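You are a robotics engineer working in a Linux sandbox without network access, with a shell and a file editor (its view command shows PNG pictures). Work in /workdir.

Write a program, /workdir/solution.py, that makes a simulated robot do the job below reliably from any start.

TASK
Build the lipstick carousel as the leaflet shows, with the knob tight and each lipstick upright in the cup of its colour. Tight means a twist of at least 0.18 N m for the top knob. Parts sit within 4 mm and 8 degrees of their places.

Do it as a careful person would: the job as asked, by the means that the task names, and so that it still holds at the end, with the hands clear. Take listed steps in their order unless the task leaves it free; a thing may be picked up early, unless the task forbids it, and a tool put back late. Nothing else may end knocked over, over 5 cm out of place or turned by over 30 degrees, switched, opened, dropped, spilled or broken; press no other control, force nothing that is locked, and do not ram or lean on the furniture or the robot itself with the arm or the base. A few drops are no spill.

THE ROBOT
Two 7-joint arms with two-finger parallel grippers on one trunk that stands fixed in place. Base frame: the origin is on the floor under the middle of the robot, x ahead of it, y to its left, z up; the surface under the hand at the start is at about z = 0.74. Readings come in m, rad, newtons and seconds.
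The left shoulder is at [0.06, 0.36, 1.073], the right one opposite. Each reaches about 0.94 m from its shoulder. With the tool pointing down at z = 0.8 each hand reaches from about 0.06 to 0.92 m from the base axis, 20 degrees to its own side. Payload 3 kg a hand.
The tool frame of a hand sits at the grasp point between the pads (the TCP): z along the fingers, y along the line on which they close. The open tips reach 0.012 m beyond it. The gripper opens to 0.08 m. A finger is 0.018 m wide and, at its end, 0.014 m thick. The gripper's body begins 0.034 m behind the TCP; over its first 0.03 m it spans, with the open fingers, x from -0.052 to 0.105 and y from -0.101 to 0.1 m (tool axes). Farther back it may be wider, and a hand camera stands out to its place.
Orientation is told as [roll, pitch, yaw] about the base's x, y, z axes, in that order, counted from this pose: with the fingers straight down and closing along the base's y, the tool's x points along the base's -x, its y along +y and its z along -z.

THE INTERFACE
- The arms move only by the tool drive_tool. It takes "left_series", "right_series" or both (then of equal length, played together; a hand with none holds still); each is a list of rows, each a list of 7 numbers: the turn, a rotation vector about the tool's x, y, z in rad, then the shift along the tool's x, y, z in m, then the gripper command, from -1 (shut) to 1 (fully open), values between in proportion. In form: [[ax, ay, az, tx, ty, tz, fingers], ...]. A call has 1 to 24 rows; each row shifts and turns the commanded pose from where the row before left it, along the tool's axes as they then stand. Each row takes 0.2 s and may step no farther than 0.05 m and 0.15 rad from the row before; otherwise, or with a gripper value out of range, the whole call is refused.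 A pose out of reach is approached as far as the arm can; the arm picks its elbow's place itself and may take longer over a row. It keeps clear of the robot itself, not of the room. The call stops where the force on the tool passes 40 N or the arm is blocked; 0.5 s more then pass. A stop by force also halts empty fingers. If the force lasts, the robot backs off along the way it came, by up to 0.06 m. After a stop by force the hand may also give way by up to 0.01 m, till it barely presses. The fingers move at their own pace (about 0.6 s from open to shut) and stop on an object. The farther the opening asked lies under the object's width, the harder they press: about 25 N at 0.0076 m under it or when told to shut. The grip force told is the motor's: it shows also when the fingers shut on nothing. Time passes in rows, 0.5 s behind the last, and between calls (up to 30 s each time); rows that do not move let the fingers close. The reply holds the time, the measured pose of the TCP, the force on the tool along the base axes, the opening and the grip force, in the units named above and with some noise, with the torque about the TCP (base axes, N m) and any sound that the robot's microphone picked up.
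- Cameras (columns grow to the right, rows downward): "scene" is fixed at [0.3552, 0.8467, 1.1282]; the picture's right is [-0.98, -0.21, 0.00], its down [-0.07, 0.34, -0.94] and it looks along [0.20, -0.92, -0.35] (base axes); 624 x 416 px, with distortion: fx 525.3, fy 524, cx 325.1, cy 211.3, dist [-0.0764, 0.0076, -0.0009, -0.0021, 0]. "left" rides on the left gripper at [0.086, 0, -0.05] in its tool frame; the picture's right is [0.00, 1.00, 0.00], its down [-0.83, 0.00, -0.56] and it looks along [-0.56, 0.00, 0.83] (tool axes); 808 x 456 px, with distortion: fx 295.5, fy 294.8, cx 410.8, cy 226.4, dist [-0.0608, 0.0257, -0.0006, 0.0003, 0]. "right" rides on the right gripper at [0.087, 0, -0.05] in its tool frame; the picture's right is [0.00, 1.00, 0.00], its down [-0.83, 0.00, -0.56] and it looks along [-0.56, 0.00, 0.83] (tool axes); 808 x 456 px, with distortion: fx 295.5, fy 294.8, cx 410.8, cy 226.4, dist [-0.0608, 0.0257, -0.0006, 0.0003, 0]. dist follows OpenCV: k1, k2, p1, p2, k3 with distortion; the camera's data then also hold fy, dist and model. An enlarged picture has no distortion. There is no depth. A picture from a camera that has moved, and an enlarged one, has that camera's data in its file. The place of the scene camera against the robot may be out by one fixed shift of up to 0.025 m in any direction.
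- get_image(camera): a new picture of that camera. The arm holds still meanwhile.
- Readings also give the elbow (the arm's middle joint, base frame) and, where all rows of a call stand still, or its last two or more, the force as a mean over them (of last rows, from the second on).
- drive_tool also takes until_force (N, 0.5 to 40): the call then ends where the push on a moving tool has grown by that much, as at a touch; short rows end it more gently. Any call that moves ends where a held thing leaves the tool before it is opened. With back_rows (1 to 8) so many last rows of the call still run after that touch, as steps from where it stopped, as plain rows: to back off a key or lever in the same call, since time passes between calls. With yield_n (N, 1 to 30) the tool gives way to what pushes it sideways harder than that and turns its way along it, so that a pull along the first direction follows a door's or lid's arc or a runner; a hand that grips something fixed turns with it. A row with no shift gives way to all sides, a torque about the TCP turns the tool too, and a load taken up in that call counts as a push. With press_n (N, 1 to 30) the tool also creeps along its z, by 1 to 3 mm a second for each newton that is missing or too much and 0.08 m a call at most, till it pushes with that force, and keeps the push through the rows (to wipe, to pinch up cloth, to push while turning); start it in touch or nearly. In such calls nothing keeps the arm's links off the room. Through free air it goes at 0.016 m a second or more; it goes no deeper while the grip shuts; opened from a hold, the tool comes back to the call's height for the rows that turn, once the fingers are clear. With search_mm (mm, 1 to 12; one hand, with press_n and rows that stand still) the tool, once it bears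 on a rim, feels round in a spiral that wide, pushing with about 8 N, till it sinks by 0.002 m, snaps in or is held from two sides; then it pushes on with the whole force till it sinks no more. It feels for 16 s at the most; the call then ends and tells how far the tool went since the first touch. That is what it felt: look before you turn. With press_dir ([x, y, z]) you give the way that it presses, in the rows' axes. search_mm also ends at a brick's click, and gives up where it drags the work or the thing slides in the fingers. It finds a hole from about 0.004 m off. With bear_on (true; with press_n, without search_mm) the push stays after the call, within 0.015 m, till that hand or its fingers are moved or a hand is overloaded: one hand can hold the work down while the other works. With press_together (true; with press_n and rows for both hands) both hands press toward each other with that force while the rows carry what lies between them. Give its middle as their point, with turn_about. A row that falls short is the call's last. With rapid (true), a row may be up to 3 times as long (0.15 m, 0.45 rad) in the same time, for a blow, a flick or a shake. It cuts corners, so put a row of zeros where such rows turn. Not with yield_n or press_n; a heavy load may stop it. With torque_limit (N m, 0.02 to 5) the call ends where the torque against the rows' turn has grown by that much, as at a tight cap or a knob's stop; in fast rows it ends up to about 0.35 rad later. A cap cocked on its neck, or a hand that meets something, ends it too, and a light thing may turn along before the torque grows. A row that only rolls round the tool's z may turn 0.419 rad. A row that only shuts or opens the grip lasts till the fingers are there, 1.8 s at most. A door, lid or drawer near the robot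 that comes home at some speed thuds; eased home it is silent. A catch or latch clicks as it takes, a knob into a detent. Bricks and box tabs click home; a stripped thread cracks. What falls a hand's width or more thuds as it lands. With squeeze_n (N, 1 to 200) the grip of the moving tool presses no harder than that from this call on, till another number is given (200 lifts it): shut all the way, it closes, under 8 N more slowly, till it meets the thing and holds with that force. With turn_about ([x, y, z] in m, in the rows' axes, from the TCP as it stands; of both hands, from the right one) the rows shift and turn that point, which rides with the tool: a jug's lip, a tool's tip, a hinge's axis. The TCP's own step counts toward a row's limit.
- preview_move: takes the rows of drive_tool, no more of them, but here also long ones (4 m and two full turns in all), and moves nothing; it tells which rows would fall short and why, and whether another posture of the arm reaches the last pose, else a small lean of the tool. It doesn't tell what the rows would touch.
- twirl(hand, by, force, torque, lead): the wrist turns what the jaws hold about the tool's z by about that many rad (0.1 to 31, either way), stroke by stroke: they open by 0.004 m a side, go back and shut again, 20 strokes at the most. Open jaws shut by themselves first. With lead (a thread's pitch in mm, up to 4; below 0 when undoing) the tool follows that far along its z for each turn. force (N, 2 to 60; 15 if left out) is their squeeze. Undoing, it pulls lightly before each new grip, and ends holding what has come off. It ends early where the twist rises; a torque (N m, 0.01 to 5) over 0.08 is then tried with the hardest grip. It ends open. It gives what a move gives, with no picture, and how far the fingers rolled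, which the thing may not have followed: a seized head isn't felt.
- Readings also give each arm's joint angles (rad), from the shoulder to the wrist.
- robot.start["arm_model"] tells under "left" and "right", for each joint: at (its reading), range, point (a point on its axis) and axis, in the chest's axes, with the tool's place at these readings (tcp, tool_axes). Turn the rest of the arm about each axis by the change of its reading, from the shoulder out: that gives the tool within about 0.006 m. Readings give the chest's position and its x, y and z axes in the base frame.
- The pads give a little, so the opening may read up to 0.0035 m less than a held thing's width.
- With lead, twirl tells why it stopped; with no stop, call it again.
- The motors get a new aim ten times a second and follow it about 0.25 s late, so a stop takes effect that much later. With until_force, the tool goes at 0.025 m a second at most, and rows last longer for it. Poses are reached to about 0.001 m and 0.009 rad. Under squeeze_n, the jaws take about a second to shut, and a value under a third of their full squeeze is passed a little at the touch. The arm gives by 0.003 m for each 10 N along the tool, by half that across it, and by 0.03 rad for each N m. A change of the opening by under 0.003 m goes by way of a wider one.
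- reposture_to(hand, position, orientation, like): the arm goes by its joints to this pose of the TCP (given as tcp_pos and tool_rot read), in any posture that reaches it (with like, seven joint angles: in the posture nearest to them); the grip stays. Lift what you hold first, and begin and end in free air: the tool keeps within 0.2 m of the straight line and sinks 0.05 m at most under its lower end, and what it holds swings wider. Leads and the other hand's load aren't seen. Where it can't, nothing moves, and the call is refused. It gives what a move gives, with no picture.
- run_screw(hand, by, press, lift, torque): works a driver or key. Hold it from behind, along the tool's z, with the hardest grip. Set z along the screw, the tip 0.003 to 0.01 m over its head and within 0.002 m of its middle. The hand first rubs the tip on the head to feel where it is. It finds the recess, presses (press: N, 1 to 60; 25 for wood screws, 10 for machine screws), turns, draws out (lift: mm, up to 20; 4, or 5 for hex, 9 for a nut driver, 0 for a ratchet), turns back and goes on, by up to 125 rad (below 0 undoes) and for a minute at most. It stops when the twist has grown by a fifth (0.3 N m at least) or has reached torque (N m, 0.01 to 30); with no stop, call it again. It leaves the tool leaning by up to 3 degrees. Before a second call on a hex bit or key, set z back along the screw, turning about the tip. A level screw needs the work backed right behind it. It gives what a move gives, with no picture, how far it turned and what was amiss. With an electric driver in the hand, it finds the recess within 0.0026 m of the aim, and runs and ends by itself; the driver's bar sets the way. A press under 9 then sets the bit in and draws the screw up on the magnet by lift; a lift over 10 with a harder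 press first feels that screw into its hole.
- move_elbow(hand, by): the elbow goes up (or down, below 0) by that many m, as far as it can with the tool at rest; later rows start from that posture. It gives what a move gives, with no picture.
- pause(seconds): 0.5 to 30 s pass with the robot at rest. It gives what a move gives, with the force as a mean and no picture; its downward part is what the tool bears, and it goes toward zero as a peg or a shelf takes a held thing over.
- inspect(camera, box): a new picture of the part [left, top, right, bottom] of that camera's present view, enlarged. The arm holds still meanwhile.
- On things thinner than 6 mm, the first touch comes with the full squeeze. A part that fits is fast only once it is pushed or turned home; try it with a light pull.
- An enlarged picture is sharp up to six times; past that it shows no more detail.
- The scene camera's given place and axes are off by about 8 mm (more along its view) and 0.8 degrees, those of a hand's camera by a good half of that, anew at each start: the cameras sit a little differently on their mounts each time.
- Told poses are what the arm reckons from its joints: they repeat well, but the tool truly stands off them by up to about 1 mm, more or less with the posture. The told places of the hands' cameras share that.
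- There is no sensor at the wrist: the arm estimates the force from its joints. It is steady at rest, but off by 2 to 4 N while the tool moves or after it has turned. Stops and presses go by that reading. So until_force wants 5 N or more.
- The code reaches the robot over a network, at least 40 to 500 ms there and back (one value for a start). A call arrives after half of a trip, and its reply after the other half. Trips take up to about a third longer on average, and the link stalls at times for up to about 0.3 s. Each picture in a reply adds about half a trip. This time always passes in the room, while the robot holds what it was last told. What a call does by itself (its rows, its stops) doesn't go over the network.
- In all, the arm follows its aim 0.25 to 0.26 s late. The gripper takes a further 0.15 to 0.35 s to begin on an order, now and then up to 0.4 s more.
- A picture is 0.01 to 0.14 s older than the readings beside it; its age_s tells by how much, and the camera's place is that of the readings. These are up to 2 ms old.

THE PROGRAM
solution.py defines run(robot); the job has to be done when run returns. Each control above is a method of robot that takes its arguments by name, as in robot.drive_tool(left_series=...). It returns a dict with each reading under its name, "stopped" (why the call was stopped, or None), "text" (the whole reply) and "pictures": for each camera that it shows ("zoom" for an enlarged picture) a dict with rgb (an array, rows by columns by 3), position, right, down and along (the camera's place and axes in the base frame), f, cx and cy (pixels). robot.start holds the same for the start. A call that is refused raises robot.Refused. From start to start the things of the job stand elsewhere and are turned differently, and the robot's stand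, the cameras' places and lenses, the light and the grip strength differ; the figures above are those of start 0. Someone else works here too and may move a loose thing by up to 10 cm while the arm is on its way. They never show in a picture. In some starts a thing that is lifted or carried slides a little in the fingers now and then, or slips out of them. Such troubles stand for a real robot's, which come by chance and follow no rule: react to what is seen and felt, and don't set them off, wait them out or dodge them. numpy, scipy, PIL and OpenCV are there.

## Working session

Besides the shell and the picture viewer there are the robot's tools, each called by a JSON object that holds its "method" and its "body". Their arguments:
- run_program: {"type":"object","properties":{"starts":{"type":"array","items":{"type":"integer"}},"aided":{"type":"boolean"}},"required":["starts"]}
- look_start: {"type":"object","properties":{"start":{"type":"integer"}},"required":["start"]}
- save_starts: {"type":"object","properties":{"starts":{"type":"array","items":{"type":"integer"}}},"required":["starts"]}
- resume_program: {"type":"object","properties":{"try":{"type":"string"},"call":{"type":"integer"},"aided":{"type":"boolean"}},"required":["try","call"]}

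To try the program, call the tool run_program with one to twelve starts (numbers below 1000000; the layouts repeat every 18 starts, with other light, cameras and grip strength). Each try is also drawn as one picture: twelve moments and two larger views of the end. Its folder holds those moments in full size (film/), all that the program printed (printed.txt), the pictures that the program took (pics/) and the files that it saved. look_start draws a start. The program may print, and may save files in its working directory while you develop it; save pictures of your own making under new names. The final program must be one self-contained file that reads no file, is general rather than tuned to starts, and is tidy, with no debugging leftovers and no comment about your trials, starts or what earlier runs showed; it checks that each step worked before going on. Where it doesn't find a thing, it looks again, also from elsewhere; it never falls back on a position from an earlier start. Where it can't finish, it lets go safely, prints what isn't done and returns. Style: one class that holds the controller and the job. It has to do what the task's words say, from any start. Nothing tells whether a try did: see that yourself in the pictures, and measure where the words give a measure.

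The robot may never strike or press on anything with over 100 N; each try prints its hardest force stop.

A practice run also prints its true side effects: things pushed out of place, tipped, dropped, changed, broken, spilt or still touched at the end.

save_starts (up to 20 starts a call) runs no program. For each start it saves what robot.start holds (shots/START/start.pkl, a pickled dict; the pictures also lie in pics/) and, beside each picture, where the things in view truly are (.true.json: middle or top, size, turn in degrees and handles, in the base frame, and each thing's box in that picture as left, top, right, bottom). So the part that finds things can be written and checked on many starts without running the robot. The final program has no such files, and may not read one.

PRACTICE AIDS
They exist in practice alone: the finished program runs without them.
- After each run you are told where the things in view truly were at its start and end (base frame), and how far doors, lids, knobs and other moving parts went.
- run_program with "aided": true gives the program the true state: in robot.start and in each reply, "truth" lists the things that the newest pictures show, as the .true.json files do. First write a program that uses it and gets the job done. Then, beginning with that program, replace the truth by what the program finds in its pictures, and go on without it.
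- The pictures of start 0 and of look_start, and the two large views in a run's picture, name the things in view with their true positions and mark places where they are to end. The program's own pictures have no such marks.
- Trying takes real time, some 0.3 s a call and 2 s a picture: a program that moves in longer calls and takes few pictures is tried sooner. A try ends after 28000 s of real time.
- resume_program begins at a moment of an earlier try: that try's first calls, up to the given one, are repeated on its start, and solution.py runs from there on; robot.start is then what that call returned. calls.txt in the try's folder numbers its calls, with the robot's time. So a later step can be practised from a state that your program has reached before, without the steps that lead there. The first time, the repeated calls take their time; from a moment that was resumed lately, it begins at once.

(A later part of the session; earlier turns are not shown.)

{"method": "run_program", "body": {"starts": [37,42,43,44,45,46,48,49,50,51,52], "aided": true}}

```text
start 37: the program ran to its end; ended at 841 s after 434 calls; force stops 0; side effects: none; picture: runs/019_start37/film.png
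truly, at the start (base frame, m): carousel base middle [0.493, 0.13, 0.822], turned -142.0 degrees; divider middle [0.493, -0.28, 0.766], turned -90.0 degrees; divider middle [0.531, -0.28, 0.766], turned -90.0 degrees; divider middle [0.569, -0.28, 0.766], turned -90.0 degrees; divider middle [0.607, -0.28, 0.766], turned -90.0 degrees; new red lipstick middle [0.516, -0.377, 0.776], turned 51.0 degrees; new orange lipstick middle [0.664, -0.395, 0.776], turned -129.0 degrees; new beige lipstick middle [0.711, 0.003, 0.776], turned 69.0 degrees; new pink lipstick middle [0.741, -0.211, 0.776], turned -180.0 degrees; new purple lipstick middle [0.723, -0.13, 0.776], turned 126.0 degrees; new brown lipstick middle [0.56, -0.056, 0.776], turned 52.0 degrees; thrust bearing middle [0.646, -0.011, 0.744], turned 68.0 degrees; large pink turntable middle [0.556, 0.391, 0.768], turned -90.0 degrees; spacer sleeve middle [0.556, -0.007, 0.751], turned -44.0 degrees; thrust bearing middle [0.826, 0.338, 0.744], turned 73.0 degrees; small cream turntable middle [0.533, -0.158, 0.766], turned -70.0 degrees
truly, at the end (base frame, m): carousel base middle [0.492, 0.132, 0.822], turned -153.0 degrees; divider middle [0.535, 0.155, 0.791], turned 28.0 degrees; divider middle [0.452, 0.112, 0.791], turned -152.0 degrees; divider middle [0.472, 0.174, 0.791], turned 118.0 degrees; divider middle [0.515, 0.091, 0.791], turned -62.0 degrees; new red lipstick middle [0.514, 0.096, 0.883], turned 100.0 degrees; new orange lipstick middle [0.536, 0.133, 0.883], turned -139.0 degrees; new beige lipstick middle [0.514, 0.169, 0.883], turned 113.0 degrees; new pink lipstick middle [0.471, 0.17, 0.883], turned -95.0 degrees; new purple lipstick middle [0.45, 0.133, 0.883], turned 100.0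 degrees; new brown lipstick middle [0.471, 0.096, 0.883], turned 36.0 degrees; large pink turntable middle [0.493, 0.133, 0.789], turned 118.0 degrees; spacer sleeve middle [0.492, 0.133, 0.823], turned -120.0 degrees; thrust bearing middle [0.492, 0.133, 0.839], turned 103.0 degrees; small cream turntable middle [0.492, 0.133, 0.864], turned -60.0 degrees; black collar middle [0.492, 0.133, 0.891], turned 148.0 degrees
The knob is tight at 0.34 N m.
The carousel is built.

start 42: the program ran to its end; ended at 623 s after 343 calls; force stops 0; side effects: none; picture: runs/019_start42/film.png
truly, at the start (base frame, m): carousel base middle [0.602, -0.045, 0.822], turned -13.0 degrees; divider middle [0.435, -0.473, 0.766], turned -84.0 degrees; divider middle [0.473, -0.469, 0.766], turned -84.0 degrees; divider middle [0.511, -0.465, 0.766], turned -84.0 degrees; divider middle [0.548, -0.461, 0.766], turned -84.0 degrees; new red lipstick middle [0.557, -0.312, 0.781], turned 180.0 degrees; new orange lipstick middle [0.546, -0.192, 0.776], turned 78.0 degrees; new beige lipstick middle [0.728, -0.41, 0.776], turned 28.0 degrees; new pink lipstick middle [0.579, -0.15, 0.776], turned -140.0 degrees; new purple lipstick middle [0.75, -0.362, 0.776], turned 112.0 degrees; new brown lipstick middle [0.68, -0.184, 0.776], turned -43.0 degrees; thrust bearing middle [0.366, 0.118, 0.744], turned -36.0 degrees; large pink turntable middle [0.505, 0.23, 0.768], turned -90.0 degrees; spacer sleeve middle [0.39, 0.036, 0.751], turned 133.0 degrees; thrust bearing middle [0.45, -0.118, 0.744], turned -123.0 degrees; small cream turntable middle [0.462, -0.347, 0.766], turned -64.0 degrees
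truly, at the end (base frame, m): carousel base middle [0.601, -0.043, 0.822], turned -5.0 degrees; divider middle [0.566, -0.072, 0.791], turned -140.0 degrees; divider middle [0.631, -0.078, 0.791], turned -50.0 degrees; divider middle [0.637, -0.013, 0.791], turned 40.0 degrees; divider middle [0.572, -0.007, 0.791], turned 129.0 degrees; new red lipstick middle [0.557, -0.312, 0.781], turned 180.0 degrees; new orange lipstick middle [0.546, -0.192, 0.776], turned 78.0 degrees; new beige lipstick middle [0.728, -0.41, 0.776], turned 28.0 degrees; new pink lipstick middle [0.579, -0.15, 0.776], turned -140.0 degrees; new purple lipstick middle [0.75, -0.362, 0.776], turned 112.0 degrees; new brown lipstick middle [0.68, -0.184, 0.776], turned -43.0 degrees; large pink turntable middle [0.601, -0.042, 0.789], turned -140.0 degrees; spacer sleeve middle [0.601, -0.042, 0.823], turned -159.0 degrees; small cream turntable middle [0.601, -0.042, 0.864], turned -51.0 degrees; black collar middle [0.601, -0.043, 0.891], turned 104.0 degrees; top knob middle [0.601, -0.043, 0.906], turned -31.0 degrees
Trying again: the knob is not on the post
Stopped: not to be seen: knob. Not in place: knob, red lipstick, orange lipstick, beige lipstick, pink lipstick, purple lipstick, brown lipstick

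start 43: the program ran to its end; ended at 961 s after 555 calls; force stops 0; side effects: none; picture: runs/019_start43/film.png
truly, at the start (base frame, m): carousel base middle [0.545, 0.075, 0.822], turned 67.0 degrees; divider middle [0.45, -0.237, 0.766], turned -86.0 degrees; divider middle [0.488, -0.235, 0.766], turned -86.0 degrees; divider middle [0.526, -0.232, 0.766], turned -86.0 degrees; divider middle [0.564, -0.23, 0.766], turned -86.0 degrees; new red lipstick middle [0.604, -0.264, 0.781], turned 94.0 degrees; new orange lipstick middle [0.535, -0.344, 0.776], turned -78.0 degrees; new beige lipstick middle [0.612, -0.354, 0.776], turned -117.0 degrees; new pink lipstick middle [0.434, 0.085, 0.776], turned -97.0 degrees; new purple lipstick middle [0.66, 0.088, 0.776], turned 160.0 degrees; new brown lipstick middle [0.748, -0.181, 0.776], turned -33.0 degrees; thrust bearing middle [0.371, 0.372, 0.744], turned 152.0 degrees; large pink turntable middle [0.505, 0.43, 0.768], turned -90.0 degrees; spacer sleeve middle [0.673, 0.291, 0.751], turned -173.0 degrees; thrust bearing middle [0.386, 0.178, 0.744], turned -8.0 degrees; small cream turntable middle [0.48, -0.128, 0.766], turned -83.0 degrees
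truly, at the end (base frame, m): carousel base middle [0.546, 0.075, 0.822], turned 65.0 degrees; divider middle [0.584, 0.1, 0.791], turned 33.0 degrees; divider middle [0.507, 0.05, 0.791], turned 33.0 degrees; divider middle [0.52, 0.114, 0.791], turned -57.0 degrees; divider middle [0.57, 0.036, 0.791], turned 123.0 degrees; new red lipstick middle [0.508, 0.055, 0.883], turned 89.0 degrees; new orange lipstick middle [0.544, 0.033, 0.883], turned -10.0 degrees; new beige lipstick middle [0.582, 0.053, 0.883], turned -170.0 degrees; new pink lipstick middle [0.583, 0.096, 0.883], turned -58.0 degrees; new purple lipstick middle [0.546, 0.119, 0.883], turned -127.0 degrees; new brown lipstick middle [0.509, 0.097, 0.883], turned -70.0 degrees; thrust bearing middle [0.545, 0.075, 0.839], turned 119.0 degrees; large pink turntable middle [0.545, 0.075, 0.789], turned 123.0 degrees; spacer sleeve middle [0.545, 0.075, 0.823], turned 142.0 degrees; thrust bearing middle [0.546, 0.074, 0.762], turned -8.0 degrees; small cream turntable middle [0.545, 0.076, 0.864], turned -151.0 degrees
The knob is tight at 0.32 N m.
Trying again: the orange lipstick does not go into its place
The carousel is built.

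start 44: the program ran to its end; ended at 861 s after 380 calls; force stops 0; side effects: none; picture: runs/019_start44/film.png
truly, at the start (base frame, m): carousel base middle [0.586, -0.082, 0.822], turned 87.0 degrees; divider middle [0.443, -0.43, 0.766], turned -90.0 degrees; divider middle [0.481, -0.43, 0.766], turned -90.0 degrees; divider middle [0.519, -0.43, 0.766], turned -90.0 degrees; divider middle [0.557, -0.43, 0.766], turned -90.0 degrees; new red lipstick middle [0.386, -0.452, 0.776], turned -134.0 degrees; new orange lipstick middle [0.402, -0.541, 0.776], turned 155.0 degrees; new beige lipstick middle [0.673, -0.277, 0.776], turned 90.0 degrees; new pink lipstick middle [0.553, -0.512, 0.776], turned -147.0 degrees; new purple lipstick middle [0.362, -0.311, 0.776], turned 26.0 degrees; new brown lipstick middle [0.406, -0.124, 0.776], turned 154.0 degrees; thrust bearing middle [0.392, -0.068, 0.744], turned -114.0 degrees; large pink turntable middle [0.493, 0.281, 0.768], turned -98.0 degrees; spacer sleeve middle [0.482, -0.155, 0.751], turned -25.0 degrees; thrust bearing middle [0.758, 0.177, 0.744], turned 140.0 degrees; small cream turntable middle [0.483, -0.308, 0.766], turned -70.0 degrees
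truly, at the end (base frame, m): carousel base middle [0.593, -0.076, 0.822], turned 53.0 degrees; divider middle [0.639, -0.08, 0.791], turned 176.0 degrees; divider middle [0.547, -0.074, 0.791], turned -4.0 degrees; divider middle [0.589, -0.123, 0.791], turned 86.0 degrees; divider middle [0.596, -0.031, 0.791], turned 86.0 degrees; new red lipstick middle [0.386, -0.452, 0.776], turned -134.0 degrees; new orange lipstick middle [0.402, -0.541, 0.776], turned 155.0 degrees; new beige lipstick middle [0.673, -0.277, 0.776], turned 90.0 degrees; new pink lipstick middle [0.553, -0.512, 0.776], turned -147.0 degrees; new purple lipstick middle [0.362, -0.311, 0.776], turned 26.0 degrees; new brown lipstick middle [0.406, -0.124, 0.776], turned 154.0 degrees; large pink turntable middle [0.593, -0.077, 0.789], turned 86.0 degrees; spacer sleeve middle [0.593, -0.077, 0.823], turned 159.0 degrees; small cream turntable middle [0.593, -0.077, 0.864], turned -96.0 degrees; black collar middle [0.592, -0.077, 0.891], turned -153.0 degrees; top knob middle [0.593, -0.076, 0.906], turned -104.0 degrees
Trying again: the carousel is not where it was
Stopped: not to be seen: knob. Not in place: knob, red lipstick, orange lipstick, beige lipstick, pink lipstick, purple lipstick, brown lipstick

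start 45: the program ran to its end; ended at 1071 s after 513 calls; force stops 0; side effects: none; picture: runs/019_start45/film.png
truly, at the start (base frame, m): carousel base middle [0.569, -0.022, 0.822], turned 163.0 degrees; divider middle [0.599, -0.407, 0.766], turned -90.0 degrees; divider middle [0.637, -0.407, 0.766], turned -90.0 degrees; divider middle [0.675, -0.406, 0.766], turned -90.0 degrees; divider middle [0.713, -0.406, 0.766], turned -90.0 degrees; new red lipstick middle [0.821, -0.144, 0.776], turned 168.0 degrees; new orange lipstick middle [0.59, -0.13, 0.776], turned -174.0 degrees; new beige lipstick middle [0.533, -0.375, 0.776], turned 133.0 degrees; new pink lipstick middle [0.698, -0.111, 0.776], turned -3.0 degrees; new purple lipstick middle [0.755, -0.098, 0.776], turned 107.0 degrees; new brown lipstick middle [0.689, -0.041, 0.776], turned 75.0 degrees; thrust bearing middle [0.69, 0.061, 0.744], turned -28.0 degrees; large pink turntable middle [0.656, 0.29, 0.768], turned -91.0 degrees; spacer sleeve middle [0.558, 0.086, 0.751], turned 94.0 degrees; thrust bearing middle [0.791, -0.031, 0.744], turned -67.0 degrees; small cream turntable middle [0.638, -0.285, 0.766], turned -70.0 degrees
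truly, at the end (base frame, m): carousel base middle [0.571, -0.02, 0.822], turned 168.0 degrees; divider middle [0.534, -0.049, 0.791], turned -142.0 degrees; divider middle [0.609, 0.01, 0.791], turned 38.0 degrees; divider middle [0.543, 0.017, 0.791], turned 128.0 degrees; divider middle [0.6, -0.056, 0.791], turned -52.0 degrees; new red lipstick middle [0.599, -0.053, 0.883], turned -124.0 degrees; new orange lipstick middle [0.614, -0.013, 0.883], turned 159.0 degrees; new beige lipstick middle [0.587, 0.02, 0.883], turned 176.0 degrees; new pink lipstick middle [0.545, 0.014, 0.883], turned -125.0 degrees; new purple lipstick middle [0.529, -0.027, 0.883], turned 73.0 degrees; new brown lipstick middle [0.557, -0.06, 0.883], turned -32.0 degrees; thrust bearing middle [0.571, -0.02, 0.762], turned 11.0 degrees; large pink turntable middle [0.572, -0.019, 0.789], turned 128.0 degrees; spacer sleeve middle [0.572, -0.02, 0.823], turned 109.0 degrees; small cream turntable middle [0.572, -0.02, 0.864], turned -51.0 degrees; black collar middle [0.571, -0.021, 0.891], turned 138.0 degrees
The knob is tight at 0.31 N m.
The carousel is built.

start 46: the program ran to its end; ended at 793 s after 365 calls; force stops 0; side effects: none; picture: runs/019_start46/film.png
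truly, at the start (base frame, m): carousel base middle [0.648, -0.018, 0.822], turned 26.0 degrees; divider middle [0.493, -0.38, 0.766], turned -90.0 degrees; divider middle [0.531, -0.38, 0.766], turned -90.0 degrees; divider middle [0.569, -0.38, 0.766], turned -90.0 degrees; divider middle [0.607, -0.38, 0.766], turned -90.0 degrees; new red lipstick middle [0.646, -0.237, 0.781], turned -119.0 degrees; new orange lipstick middle [0.423, -0.272, 0.776], turned -122.0 degrees; new beige lipstick middle [0.531, -0.297, 0.781], turned -174.0 degrees; new pink lipstick middle [0.44, -0.388, 0.776], turned -104.0 degrees; new purple lipstick middle [0.625, -0.5, 0.776], turned -30.0 degrees; new brown lipstick middle [0.644, -0.327, 0.781], turned -93.0 degrees; thrust bearing middle [0.435, 0.176, 0.744], turned -165.0 degrees; large pink turntable middle [0.562, 0.274, 0.768], turned -91.0 degrees; spacer sleeve middle [0.617, 0.425, 0.751], turned -20.0 degrees; thrust bearing middle [0.468, 0.077, 0.744], turned -164.0 degrees; small cream turntable middle [0.464, -0.113, 0.761], turned 112.0 degrees
truly, at the end (base frame, m): carousel base middle [0.645, -0.023, 0.822], turned 26.0 degrees; divider middle [0.673, -0.062, 0.791], turned 125.0 degrees; divider middle [0.683, 0.003, 0.791], turned 35.0 degrees; divider middle [0.608, -0.05, 0.791], turned -145.0 degrees; divider middle [0.619, 0.014, 0.791], turned 125.0 degrees; new red lipstick middle [0.646, -0.237, 0.781], turned -119.0 degrees; new orange lipstick middle [0.423, -0.272, 0.776], turned -122.0 degrees; new beige lipstick middle [0.531, -0.297, 0.781], turned -174.0 degrees; new pink lipstick middle [0.44, -0.388, 0.776], turned -104.0 degrees; new purple lipstick middle [0.625, -0.5, 0.776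], turned -30.0 degrees; new brown lipstick middle [0.644, -0.327, 0.781], turned -93.0 degrees; large pink turntable middle [0.645, -0.023, 0.789], turned 125.0 degrees; spacer sleeve middle [0.645, -0.023, 0.823], turned -30.0 degrees; small cream turntable middle [0.646, -0.023, 0.864], turned 126.0 degrees; black collar middle [0.645, -0.023, 0.891], turned -177.0 degrees; top knob middle [0.645, -0.023, 0.908], turned 165.0 degrees
Trying again: the large turntable does not sit in the fingers
Trying again: the knob does not sit in the fingers
Trying again: the knob is not on the post
Stopped: not to be seen: knob. Not in place: knob, red lipstick, orange lipstick, beige lipstick, pink lipstick, purple lipstick, brown lipstick

start 48: the program ran to its end; ended at 831 s after 397 calls; force stops 1, the hardest at 40 N; side effects: none; picture: runs/019_start48/film.png
truly, at the start (base frame, m): carousel base middle [0.577, 0.017, 0.822], turned -130.0 degrees; divider middle [0.493, -0.33, 0.766], turned -90.0 degrees; divider middle [0.531, -0.33, 0.766], turned -90.0 degrees; divider middle [0.569, -0.33, 0.766], turned -90.0 degrees; divider middle [0.607, -0.33, 0.766], turned -90.0 degrees; new red lipstick middle [0.638, -0.236, 0.781], turned -166.0 degrees; new orange lipstick middle [0.421, -0.201, 0.776], turned -48.0 degrees; new beige lipstick middle [0.48, -0.104, 0.776], turned 80.0 degrees; new pink lipstick middle [0.706, -0.062, 0.776], turned 39.0 degrees; new purple lipstick middle [0.445, 0.022, 0.776], turned -69.0 degrees; new brown lipstick middle [0.493, -0.412, 0.776], turned -28.0 degrees; thrust bearing middle [0.712, 0.084, 0.744], turned -119.0 degrees; large pink turntable middle [0.583, 0.335, 0.768], turned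 -90.0 degrees; spacer sleeve middle [0.603, 0.136, 0.751], turned -130.0 degrees; thrust bearing middle [0.425, 0.15, 0.744], turned -137.0 degrees; small cream turntable middle [0.533, -0.208, 0.766], turned -70.0 degrees
truly, at the end (base frame, m): carousel base middle [0.583, 0.017, 0.822], turned -157.0 degrees; divider middle [0.631, 0.024, 0.791], turned 9.0 degrees; divider middle [0.591, -0.029, 0.791], turned -81.0 degrees; divider middle [0.577, 0.064, 0.791], turned 99.0 degrees; divider middle [0.536, 0.009, 0.791], turned -171.0 degrees; new red lipstick middle [0.638, -0.236, 0.781], turned -166.0 degrees; new orange lipstick middle [0.421, -0.201, 0.776], turned -48.0 degrees; new beige lipstick middle [0.48, -0.104, 0.776], turned 80.0 degrees; new pink lipstick middle [0.706, -0.062, 0.776], turned 39.0 degrees; new purple lipstick middle [0.445, 0.022, 0.776], turned -69.0 degrees; new brown lipstick middle [0.493, -0.412, 0.776], turned -28.0 degrees; large pink turntable middle [0.584, 0.017, 0.789], turned 99.0 degrees; spacer sleeve middle [0.584, 0.017, 0.823], turned -126.0 degrees; small cream turntable middle [0.584, 0.017, 0.864], turned -169.0 degrees; black collar middle [0.583, 0.017, 0.891], turned -32.0 degrees; top knob middle [0.583, 0.017, 0.906], turned -2.0 degrees
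Trying again: the carousel is not where it was
Stopped: not to be seen: knob. Not in place: knob, red lipstick, orange lipstick, beige lipstick, pink lipstick, purple lipstick, brown lipstick

start 49: the program ran to its end; ended at 862 s after 483 calls; force stops 0; side effects: none; picture: runs/019_start49/film.png
truly, at the start (base frame, m): carousel base middle [0.672, 0.044, 0.822], turned -83.0 degrees; divider middle [0.543, -0.28, 0.766], turned -90.0 degrees; divider middle [0.581, -0.28, 0.766], turned -90.0 degrees; divider middle [0.619, -0.28, 0.766], turned -90.0 degrees; divider middle [0.657, -0.28, 0.766], turned -90.0 degrees; new red lipstick middle [0.738, -0.405, 0.776], turned 117.0 degrees; new orange lipstick middle [0.513, 0.157, 0.776], turned 23.0 degrees; new beige lipstick middle [0.771, -0.055, 0.776], turned -136.0 degrees; new pink lipstick middle [0.66, -0.414, 0.776], turned -99.0 degrees; new purple lipstick middle [0.682, -0.168, 0.781], turned 45.0 degrees; new brown lipstick middle [0.542, -0.042, 0.776], turned -121.0 degrees; thrust bearing middle [0.802, 0.522, 0.744], turned -45.0 degrees; large pink turntable middle [0.615, 0.375, 0.768], turned -90.0 degrees; spacer sleeve middle [0.751, 0.205, 0.751], turned -110.0 degrees; thrust bearing middle [0.523, 0.077, 0.744], turned 35.0 degrees; small cream turntable middle [0.583, -0.158, 0.766], turned -70.0 degrees
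truly, at the end (base frame, m): carousel base middle [0.674, 0.043, 0.822], turned -91.0 degrees; divider middle [0.654, 0.084, 0.791], turned 116.0 degrees; divider middle [0.631, 0.022, 0.791], turned -154.0 degrees; divider middle [0.695, 0.001, 0.791], turned -64.0 degrees; divider middle [0.717, 0.063, 0.791], turned 26.0 degrees; new red lipstick middle [0.693, 0.004, 0.883], turned 169.0 degrees; new orange lipstick middle [0.717, 0.041, 0.883], turned 115.0 degrees; new beige lipstick middle [0.697, 0.079, 0.883], turned 156.0 degrees; new pink lipstick middle [0.654, 0.08, 0.883], turned -10.0 degrees; new purple lipstick middle [0.631, 0.045, 0.883], turned 12.0 degrees; new brown lipstick middle [0.651, 0.007, 0.883], turned -149.0 degrees; large pink turntable middle [0.674, 0.042, 0.789], turned 116.0 degrees; spacer sleeve middle [0.675, 0.043, 0.823], turned -127.0 degrees; small cream turntable middle [0.674, 0.043, 0.864], turned -63.0 degrees; black collar middle [0.674, 0.044, 0.891], turned 84.0 degrees; top knob middle [0.674, 0.043, 0.906], turned -92.0 degrees
Trying again: the large turntable does not sit in the fingers
Trying again: the fingers do not get down beside the washer
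Trying again: the washer does not sit in the fingers
Trying again: the knob is not where it was
The knob is tight at 0.32 N m.
The carousel is built.

start 50: the program ran to its end; ended at 851 s after 462 calls; force stops 0; side effects: none; picture: runs/019_start50/film.png
truly, at the start (base frame, m): carousel base middle [0.651, 0.04, 0.822], turned 169.0 degrees; divider middle [0.543, -0.33, 0.766], turned -90.0 degrees; divider middle [0.581, -0.33, 0.766], turned -90.0 degrees; divider middle [0.619, -0.33, 0.766], turned -90.0 degrees; divider middle [0.657, -0.33, 0.766], turned -90.0 degrees; new red lipstick middle [0.771, 0.044, 0.776], turned 125.0 degrees; new orange lipstick middle [0.539, -0.054, 0.776], turned -59.0 degrees; new beige lipstick middle [0.826, -0.233, 0.776], turned 42.0 degrees; new pink lipstick middle [0.681, -0.422, 0.776], turned -166.0 degrees; new purple lipstick middle [0.462, -0.109, 0.776], turned -63.0 degrees; new brown lipstick middle [0.646, -0.085, 0.776], turned -121.0 degrees; thrust bearing middle [0.501, 0.013, 0.744], turned 28.0 degrees; large pink turntable middle [0.599, 0.348, 0.768], turned -90.0 degrees; spacer sleeve middle [0.52, 0.102, 0.751], turned -84.0 degrees; thrust bearing middle [0.843, 0.308, 0.744], turned 55.0 degrees; small cream turntable middle [0.583, -0.208, 0.766], turned -70.0 degrees
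truly, at the end (base frame, m): carousel base middle [0.654, 0.04, 0.822], turned 164.0 degrees; divider middle [0.633, 0.082, 0.791], turned 117.0 degrees; divider middle [0.675, -0.003, 0.791], turned -63.0 degrees; divider middle [0.697, 0.061, 0.791], turned -153.0 degrees; divider middle [0.612, 0.018, 0.791], turned -153.0 degrees; new red lipstick middle [0.674, 0.002, 0.883], turned -72.0 degrees; new orange lipstick middle [0.697, 0.038, 0.883], turned -106.0 degrees; new beige lipstick middle [0.677, 0.077, 0.883], turned 109.0 degrees; new pink lipstick middle [0.634, 0.078, 0.883], turned -64.0 degrees; new purple lipstick middle [0.611, 0.041, 0.883], turned -110.0 degrees; new brown lipstick middle [0.631, 0.004, 0.883], turned -153.0 degrees; large pink turntable middle [0.654, 0.04, 0.789], turned 117.0 degrees; spacer sleeve middle [0.654, 0.04, 0.823], turned -92.0 degrees; small cream turntable middle [0.654, 0.04, 0.864], turned -62.0 degrees; black collar middle [0.654, 0.04, 0.891], turned 178.0 degrees; top knob middle [0.654, 0.04, 0.906], turned 123.0 degrees
Trying again: the fingers do not get down beside the knob
The knob is tight at 0.46 N m.
The carousel is built.

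start 51: the program ran to its end; ended at 261 s after 144 calls; force stops 0; side effects: ca divider2 is still touched; picture: runs/019_start51/film.png
truly, at the start (base frame, m): carousel base middle [0.292, -0.098, 0.822], turned -106.0 degrees; divider middle [0.381, -0.38, 0.766], turned -90.0 degrees; divider middle [0.419, -0.38, 0.766], turned -90.0 degrees; divider middle [0.457, -0.38, 0.766], turned -90.0 degrees; new red lipstick middle [0.288, -0.398, 0.776], turned 72.0 degrees; new orange lipstick middle [0.524, -0.113, 0.776], turned 162.0 degrees; new beige lipstick middle [0.481, -0.135, 0.776], turned 107.0 degrees; new pink lipstick middle [0.436, -0.16, 0.776], turned 110.0 degrees; new purple lipstick middle [0.622, -0.409, 0.776], turned 154.0 degrees; new brown lipstick middle [0.281, -0.49, 0.776], turned 88.0 degrees; thrust bearing middle [0.297, 0.086, 0.744], turned 67.0 degrees; large pink turntable middle [0.422, 0.302, 0.768], turned -87.0 degrees; spacer sleeve middle [0.671, 0.194, 0.751], turned 177.0 degrees; thrust bearing middle [0.531, 0.015, 0.744], turned 136.0 degrees; small cream turntable middle [0.378, -0.49, 0.761], turned 6.0 degrees; black collar middle [0.286, 0.226, 0.744], turned -31.0 degrees
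truly, at the end (base frame, m): carousel base middle [0.292, -0.098, 0.822], turned -106.0 degrees; divider middle [0.343, -0.38, 0.766], turned -90.0 degrees; divider middle [0.381, -0.38, 0.766], turned -90.0 degrees; divider middle [0.258, -0.13, 0.834], turned -137.0 degrees; divider middle [0.323, -0.132, 0.791], turned 134.0 degrees; new red lipstick middle [0.288, -0.398, 0.776], turned 72.0 degrees; new orange lipstick middle [0.524, -0.113, 0.776], turned 162.0 degrees; new beige lipstick middle [0.481, -0.135, 0.776], turned 107.0 degrees; new pink lipstick middle [0.436, -0.16, 0.776], turned 110.0 degrees; new purple lipstick middle [0.622, -0.409, 0.776], turned 154.0 degrees; new brown lipstick middle [0.281, -0.49, 0.776], turned 88.0 degrees; large pink turntable middle [0.292, -0.098, 0.789], turned -47.0 degrees; spacer sleeve middle [0.671, 0.194, 0.751], turned 177.0 degrees; thrust bearing middle [0.531, 0.015, 0.744], turned 136.0 degrees; small cream turntable middle [0.378, -0.49, 0.761], turned 6.0 degrees; black collar middle [0.286, 0.226, 0.744], turned -31.0 degrees
Trying again: the large turntable does not sit in the fingers
Trying again: the divider does not go into its place
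Stopped: the right arm does not reach its pose. Not in place: divider, divider, divider, sleeve, bearing, small turntable, washer, knob, red lipstick, orange lipstick, beige lipstick, pink lipstick, purple lipstick, brown lipstick

start 52: the program ran to its end; ended at 815 s after 425 calls; force stops 0; side effects: none; picture: runs/019_start52/film.png
truly, at the start (base frame, m): carousel base middle [0.595, 0.022, 0.822], turned 36.0 degrees; divider middle [0.443, -0.33, 0.766], turned -90.0 degrees; divider middle [0.481, -0.33, 0.766], turned -90.0 degrees; divider middle [0.519, -0.33, 0.766], turned -90.0 degrees; divider middle [0.557, -0.33, 0.766], turned -90.0 degrees; new red lipstick middle [0.488, -0.188, 0.781], turned 145.0 degrees; new orange lipstick middle [0.491, -0.268, 0.781], turned 73.0 degrees; new beige lipstick middle [0.699, -0.445, 0.776], turned -6.0 degrees; new pink lipstick middle [0.374, -0.24, 0.776], turned -91.0 degrees; new purple lipstick middle [0.374, -0.331, 0.776], turned -89.0 degrees; new brown lipstick middle [0.586, -0.154, 0.781], turned -17.0 degrees; thrust bearing middle [0.44, 0.018, 0.744], turned -60.0 degrees; large pink turntable middle [0.505, 0.33, 0.768], turned -90.0 degrees; spacer sleeve middle [0.638, 0.272, 0.756], turned -120.0 degrees; thrust bearing middle [0.456, 0.149, 0.744], turned 35.0 degrees; small cream turntable middle [0.553, -0.477, 0.761], turned 170.0 degrees
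truly, at the end (base frame, m): carousel base middle [0.597, 0.023, 0.822], turned 34.0 degrees; divider middle [0.625, -0.015, 0.791], turned -53.0 degrees; divider middle [0.559, -0.004, 0.791], turned -143.0 degrees; divider middle [0.57, 0.061, 0.791], turned 126.0 degrees; divider middle [0.636, 0.051, 0.791], turned 36.0 degrees; new red lipstick middle [0.561, -0.002, 0.883], turned 136.0 degrees; new orange lipstick middle [0.601, -0.019, 0.883], turned 134.0 degrees; new beige lipstick middle [0.635, 0.006, 0.883], turned -35.0 degrees; new pink lipstick middle [0.631, 0.049, 0.883], turned -100.0 degrees; new purple lipstick middle [0.591, 0.066, 0.883], turned -22.0 degrees; new brown lipstick middle [0.557, 0.04, 0.883], turned -101.0 degrees; thrust bearing middle [0.597, 0.023, 0.762], turned -86.0 degrees; large pink turntable middle [0.597, 0.023, 0.789], turned 126.0 degrees; spacer sleeve middle [0.596, 0.023, 0.823], turned -167.0 degrees; thrust bearing middle [0.597, 0.023, 0.839], turned 68.0 degrees; small cream turntable middle [0.596, 0.023, 0.864], turned -144.0 degrees
The knob is tight at 0.31 N m.
The carousel is built.
```

```bash
cd /workdir && ls && wc -l src/*.py && cat dev/lg.sh && cat build.sh && ls runs 2>/dev/null | tail -20
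```

```text
build.sh
dev
log.txt
my
pics
runs
shots
solution.py
src
start0
   79 src/00_head.py
  168 src/10_shapes.py
  286 src/20_vision.py
  136 src/30_search.py
  162 src/35_plan.py
  502 src/40_job.py
 1333 total
#!/bin/sh
# compact log view: dev/lg.sh RUN [extra exclusions]
grep -v -E "bias|settle|survey|watcher| track |${2:-zzzz}" /workdir/runs/$1/log.txt | sed 's/stopped in row/STOP/g; s/ (\(left\|right\) hand): the force on the tool changed by as much as was asked; the commanded pose now lies on the row.s line, as far along as the tool got/ force/; s/ (\(left\|right\) hand): the torque grew by the amount asked; the commanded pose is now the measured one/ torque/; s/TEXT drive_tool/T/; s/  */ /g' | cut -c1-230
#!/bin/sh
# ./build.sh -> solution.py with logging;  ./build.sh final -> clean solution.py
cd /workdir && cat src/[0-9]*.py dev/devtools.py > dev/sol.py
if [ "$1" = final ]; then cat src/[0-9]*.py | grep -v '#dev$' > solution.py; else cp dev/sol.py solution.py; fi
018_start10
018_start12
018_start13
018_start2
018_start3
018_start6
018_start7
018_start8
018_start9
019_start37
019_start42
019_start43
019_start44
019_start45
019_start46
019_start48
019_start49
019_start50
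019_start51
019_start52
```

```bash
cd /workdir && cat src/00_head.py src/10_shapes.py
```

```text
"""Builds the lipstick carousel of the leaflet with two arms and their hand cameras.

Every part has a simple model (tubes, boxes and their edges). The models are fitted to the
pictures to find the parts, to calibrate the cameras, to see how a part sits in the fingers
and to check that it has reached its place. Poses are 4 x 4 matrices in the base frame.
"""
from functools import cache
from itertools import islice, pairwise, product
from types import SimpleNamespace as Record

import cv2
import numpy as np
from numpy.linalg import inv, norm
from scipy.linalg import block_diag
from scipy.optimize import linear_sum_assignment
from scipy.spatial.transform import Rotation

MM = 0.001
TURN = 2 * np.pi
TABLE = 0.74
WORK_AREA = np.array([(0.18, 1.04), (-0.66, 0.66)])
UP = np.array([0.0, 0.0, 1.0])
DOWN = np.diag([-1.0, 1.0, -1.0, 1.0])  # the tool with its fingers straight down
SHADES = ("red", "orange", "beige", "pink", "purple", "brown")  # the cups, anticlockwise


# ---------------------------------------------------------------------------- geometry

def pose(position=(0, 0, 0), turn=(0, 0, 0)):
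    frame = np.eye(4)
    frame[:3, :3] = cv2.Rodrigues(np.array(turn, float))[0]
    frame[:3, 3] = position
    return frame


def spin(angle):
    return pose(turn=angle * UP)


def raised(frame, height):
    return pose(height * UP) @ frame


def carried(frame, points):
    return np.asarray(points) @ frame[:3, :3].T + frame[:3, 3]


def turn_of(frame):
    return Rotation.from_matrix(frame[:3, :3]).as_rotvec()


def yaw_of(frame):
    return np.arctan2(frame[1, 0], frame[0, 0])


def lean_of(frame):
    return np.arccos(np.clip(frame[2, 2], -1, 1))


def wrapped(angle, period=TURN):
    return (angle + period / 2) % period - period / 2


def nudged(frame, step):
    """The frame shifted by step[:3] and turned about its origin by step[3:], in base axes."""
    result = pose(turn=step[3:]) @ frame
    result[:3, 3] = frame[:3, 3] + step[:3]
    return result


def among(thing, things):
    return any(thing is other for other in things)


def spaced(low, high, pitch, least=1):
    count = max(least, int(round((high - low) / pitch)))
    return low + (np.arange(count) + 0.5) * (high - low) / count


# ------------------------------------------------------------------ models of the parts
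# Sizes are given in mm. A model consists of these tables, one row for each item:
#   tubes: x, y, bore, radius, low, high       boxes: middle, half size, slope about y
#   edges: point, direction                    walls: x, y, radius, z, slope of the normal
#   skin: point, normal, colour                cloud: point
COLUMNS = dict(tubes=(6, 0), boxes=(6, 1), edges=(3, 3), walls=(4, 1), skin=(3, 4), cloud=(3, 0))

# Warmth, magenta and brightness against the table's (see tone), and the brightness's spread.
COLOURS = dict(
    red=(0.53, 0.68, -0.7, 0.45), orange=(0.53, 0.14, -0.25, 0.4), beige=(0.19, 0.1, 0.0, 0.35),
    pink=(0.15, 0.44, 0.0, 0.4), purple=(-0.07, 0.68, -0.5, 0.45), brown=(0.27, 0.17, -0.8, 0.35),
    rose=(0.115, 0.215, 0.1, 0.45), white=(0.025, 0.085, 0.05, 0.5), brass=(0.28, -0.06, -0.3, 0.5),
    steel=(0.005, 0.085, -0.1, 0.55), black=(0.0, 0.1, -1.15, 0.4))


def compass(count):
    return [(np.cos(angle), np.sin(angle)) for angle in spaced(0, TURN, TURN / count)]


def ring(radius, z, x=0, y=0):
    around = compass(int(np.clip(3 * radius, 20, 120)))
    return dict(edges=[(x + radius * c, y + radius * s, z, -s, c, 0) for c, s in around])


def line(start, end, pitch=2.5):
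    along = np.subtract(end, start)
    return dict(edges=[(*(start + share * along), *(along / norm(along)))
                       for share in spaced(0, 1, pitch / norm(along))])


def tube(colour, radius, low, high, bore=0, x=0, y=0):
    tint = list(COLOURS).index(colour)
    tall = high - low > 5
    middle = (radius + bore) / 2
    skin = [(x + middle * c, y + middle * s, high, 0, 0, 1, tint) for c, s in compass(10)]
    skin += [(x + radius * c, y + radius * s, z, c, s, 0, tint)
             for z in spaced(low, high, 20) for c, s in compass(10) if tall]
    profile = [(radius, z) for z in (low, *spaced(low, high, 3), high)]
    profile += [(r, high) for r in spaced(bore, radius, 3)]
    cloud = [(x + r * c, y + r * s, z) for r, z in profile for c, s in compass(4 * int(r / 2 + 2))]
    return dict(tubes=[(x, y, bore, radius, low, high)], skin=skin, cloud=cloud,
                walls=[(x, y, radius, z, 0) for z in spaced(low + 1, high - 1, 2.5) if tall])


def dome(colour, radius, low):
    tint = list(COLOURS).index(colour)
    levels = [(radius * np.cos(slope), low + radius * np.sin(slope), slope)
              for slope in spaced(0, 1.3, 0.05)]
    skin = [(r * c, r * s, z, c * np.cos(slope), s * np.cos(slope), np.sin(slope), tint)
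            for r, z, slope in levels[8::8] for c, s in compass(8)]
    return dict(tubes=[(0, 0, 0, r, low, z) for r, z, _ in levels[6::6]], skin=skin,
                walls=[(0, 0, *level) for level in levels],
                cloud=[(r * c, r * s, z) for r, z, _ in levels[::5] for c, s in compass(24)])


def box(xs, ys, zs, colour=None, slope=0.0):
    """A box between the given limits, then sloped about the y axis."""
    axes = pose(turn=(0, slope, 0))[:3, :3]
    middle, half = np.mean([xs, ys, zs], axis=1), np.ptp([xs, ys, zs], axis=1) / 2
    grid = np.stack(np.meshgrid(*(np.linspace(-h, h, int(h / 2 + 2)) for h in half)), -1)
    solid = dict(boxes=[(*(axes @ middle), *half, slope)],
                 cloud=(middle + grid[(abs(grid) == half).any(-1)]) @ axes.T)
    if colour:
        thin = np.eye(3)[np.argmin(half)]
        ticks = [(-h, h) if flat else spaced(-h, h, 2 * h / 3) for h, flat in zip(half, thin)]
        solid["skin"] = [(*(axes @ (middle + offset)), *(axes @ (thin * np.sign(offset))),
                          list(COLOURS).index(colour)) for offset in product(*ticks)]
    return solid


def model(*pieces, period=0.0):
    """Joins pieces to a model in metres, which looks the same again after a turn by period."""
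    shape = Record(period=period)
    for name, (lengths, others) in COLUMNS.items():
        rows = np.vstack([np.reshape(piece.get(name, ()), (-1, lengths + others))
                          for piece in pieces])
        setattr(shape, name, rows * np.r_[np.full(lengths, MM), np.ones(others)])
    shape.middle = (shape.cloud.min(0) + shape.cloud.max(0)) / 2
    shape.size = norm(shape.cloud - shape.middle, axis=1).max()
    shape.radius = norm(shape.cloud[:, :2], axis=1).max()
    shape.height = shape.cloud[:, 2].max()
    return shape


def slot_ribs():
    for quarter, side, (inner, outer) in product(range(4), (-1, 1), ((15, 23), (71, 79))):
        frame = spin(quarter * TURN / 4)
        yield box(*carried(frame, [(inner, 2.4 * side, 4), (outer, 5.5 * side, 23)]).T)
        yield line(*carried(frame, [(inner, 5.5 * side, 24), (outer, 5.5 * side, 24)]), 1)
        yield line(*carried(frame, [(inner, 2.4 * side, 22), (outer, 2.4 * side, 22)]), 1)


def cup_place(shade):
    return carried(spin(SHADES.index(shade) * TURN / 6), (43, 0, 4))


def cups():
    for shade in SHADES:
        x, y, floor = cup_place(shade)
        yield from (tube(shade, 13.2, floor, 24, 10.1, x, y), ring(13.25, 24, x, y),
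                    ring(13.2, floor, x, y), ring(10.1, 22.4, x, y))


def lipstick(shade):
    return model(tube("brass", 9.25, 0, 26.5), tube(shade, 9.25, 26.5, 72),
                 ring(9.25, 0.3), ring(9.25, 26.6), ring(9.15, 71.1))


def leaflet():
    slope, side, foot, head = TURN / 12, 210, 6, 303
    corners = carried(pose(turn=(0, slope, 0)),
                      [(0, -side, foot), (0, side, foot), (0, side, head), (0, -side, head)])
    return model(box((0, 3), (-side, side), (foot, head), "white", slope),
                 *(line(corners[k - 1], corners[k], 8) for k in range(4)), period=TURN)


MODELS = {
    "leaflet": leaflet(),
    "base": model(tube("white", 61.9, 0, 16.5), ring(61.9, 16.1),
                  tube("brass", 5.9, 16.5, 146.4), ring(5.9, 17.4), ring(5.9, 146.4),
                  tube("brass", 3.9, 146.4, 164), ring(3, 163.8)),
    "bearing": model(tube("steel", 19.8, 0, 9, 6.5), ring(19.85, 8.9), ring(8, 9),
                     *(ring(19.8, z) for z in (0, 2.8, 6.2))),
    "large turntable": model(tube("rose", 81.9, 0, 4, 6.5), tube("rose", 81.9, 0, 24, 78.8),
                             ring(81.9, 24), ring(78.8, 24), ring(81.9, 1),
                             tube("rose", 15, 4, 46, 6.5), ring(14.9, 46), ring(6.4, 45),
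                             *slot_ribs(), period=TURN / 4),
    "divider": model(box((-31, 31), (-2, 2), (0, 42), "white"),
                     *(line((-23, y, 42), (23, y, 42)) for y in (-2, 2)),
                     *(line((x, y, 4), (x, y, 34)) for x in (-30.9, 30.9) for y in (-2, 2)),
                     period=TURN / 2),
    "sleeve": model(tube("brass", 11.8, 0, 22, 6.5), ring(11.8, 22), ring(11.9, 0), ring(8, 22)),
    "small turntable": model(tube("white", 57.9, 0, 4, 6.5), ring(57.9, 3.9), *cups(),
                             tube("white", 12, 4, 42, 6.5), ring(11.9, 42), ring(6.4, 41.2),
                             period=TURN),
    "washer": model(tube("black", 14.8, 0, 8, 4.5), ring(14.9, 7.9), ring(14.7, 0.3),
                    ring(4.5, 7.8)),
    "knob": model(tube("brass", 13, 0, 11.8), dome("brass", 13, 11.8), ring(12.9, 0.2)),
    **{shade + " lipstick": lipstick(shade) for shade in SHADES},
}

CAMERA_TILT = 0.5965
CAMERA_MOUNT = pose((0.0863, 0, -0.0503), (0, -CAMERA_TILT, 0)) @ spin(TURN / 4)


@cache
def gripper(opening, margin=0):
    """Model of a hand in its tool frame, grown by a margin except at its pads and tips (mm)."""
    taper = [(9, 15.5, (5, 12)), (9, 18.5, (-6, 5)), (10, 22, (-18, -6)), (11, 27, (-34, -18))]
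    fingers = [box((-half - margin, half + margin),
                   side * (opening / 2 + np.array([0, thickness + margin])), zs)
               for side, (half, thickness, zs) in product((-1, 1), taper)]
    body = [[(-20, 20), (-102, 102), (-42, -34)], [(-25, 25), (-102, 102), (-66, -42)],
            [(-32, 32), (-102, 102), (-104, -66)], [(-52, -30), (-16, 16), (-86, -46)],
            [(30, 80), (-6, 6), (-100, -72)], [(-45, 45), (-90, 90), (-145, -104)]]
    camera = np.add([[37.4], [0], [-105.2]], (-14.5 - margin, 14.5 + margin))
    return model(*fingers, box(*camera, slope=-CAMERA_TILT),
                 *(box(*np.add(limits, (-margin, margin))) for limits in body))


@cache
def wrist(side, margin=0):
    """Points on the housing of a wrist, in the frame that wrist_frame gives."""
    radius = 52 + 2 * margin
    return MM * np.array([(88 + radius * c, side * y, -208 + radius * s) for c, s in compass(48)
                          for y in spaced(-130 - 2 * margin, 55 + 2 * margin, 7)])
```

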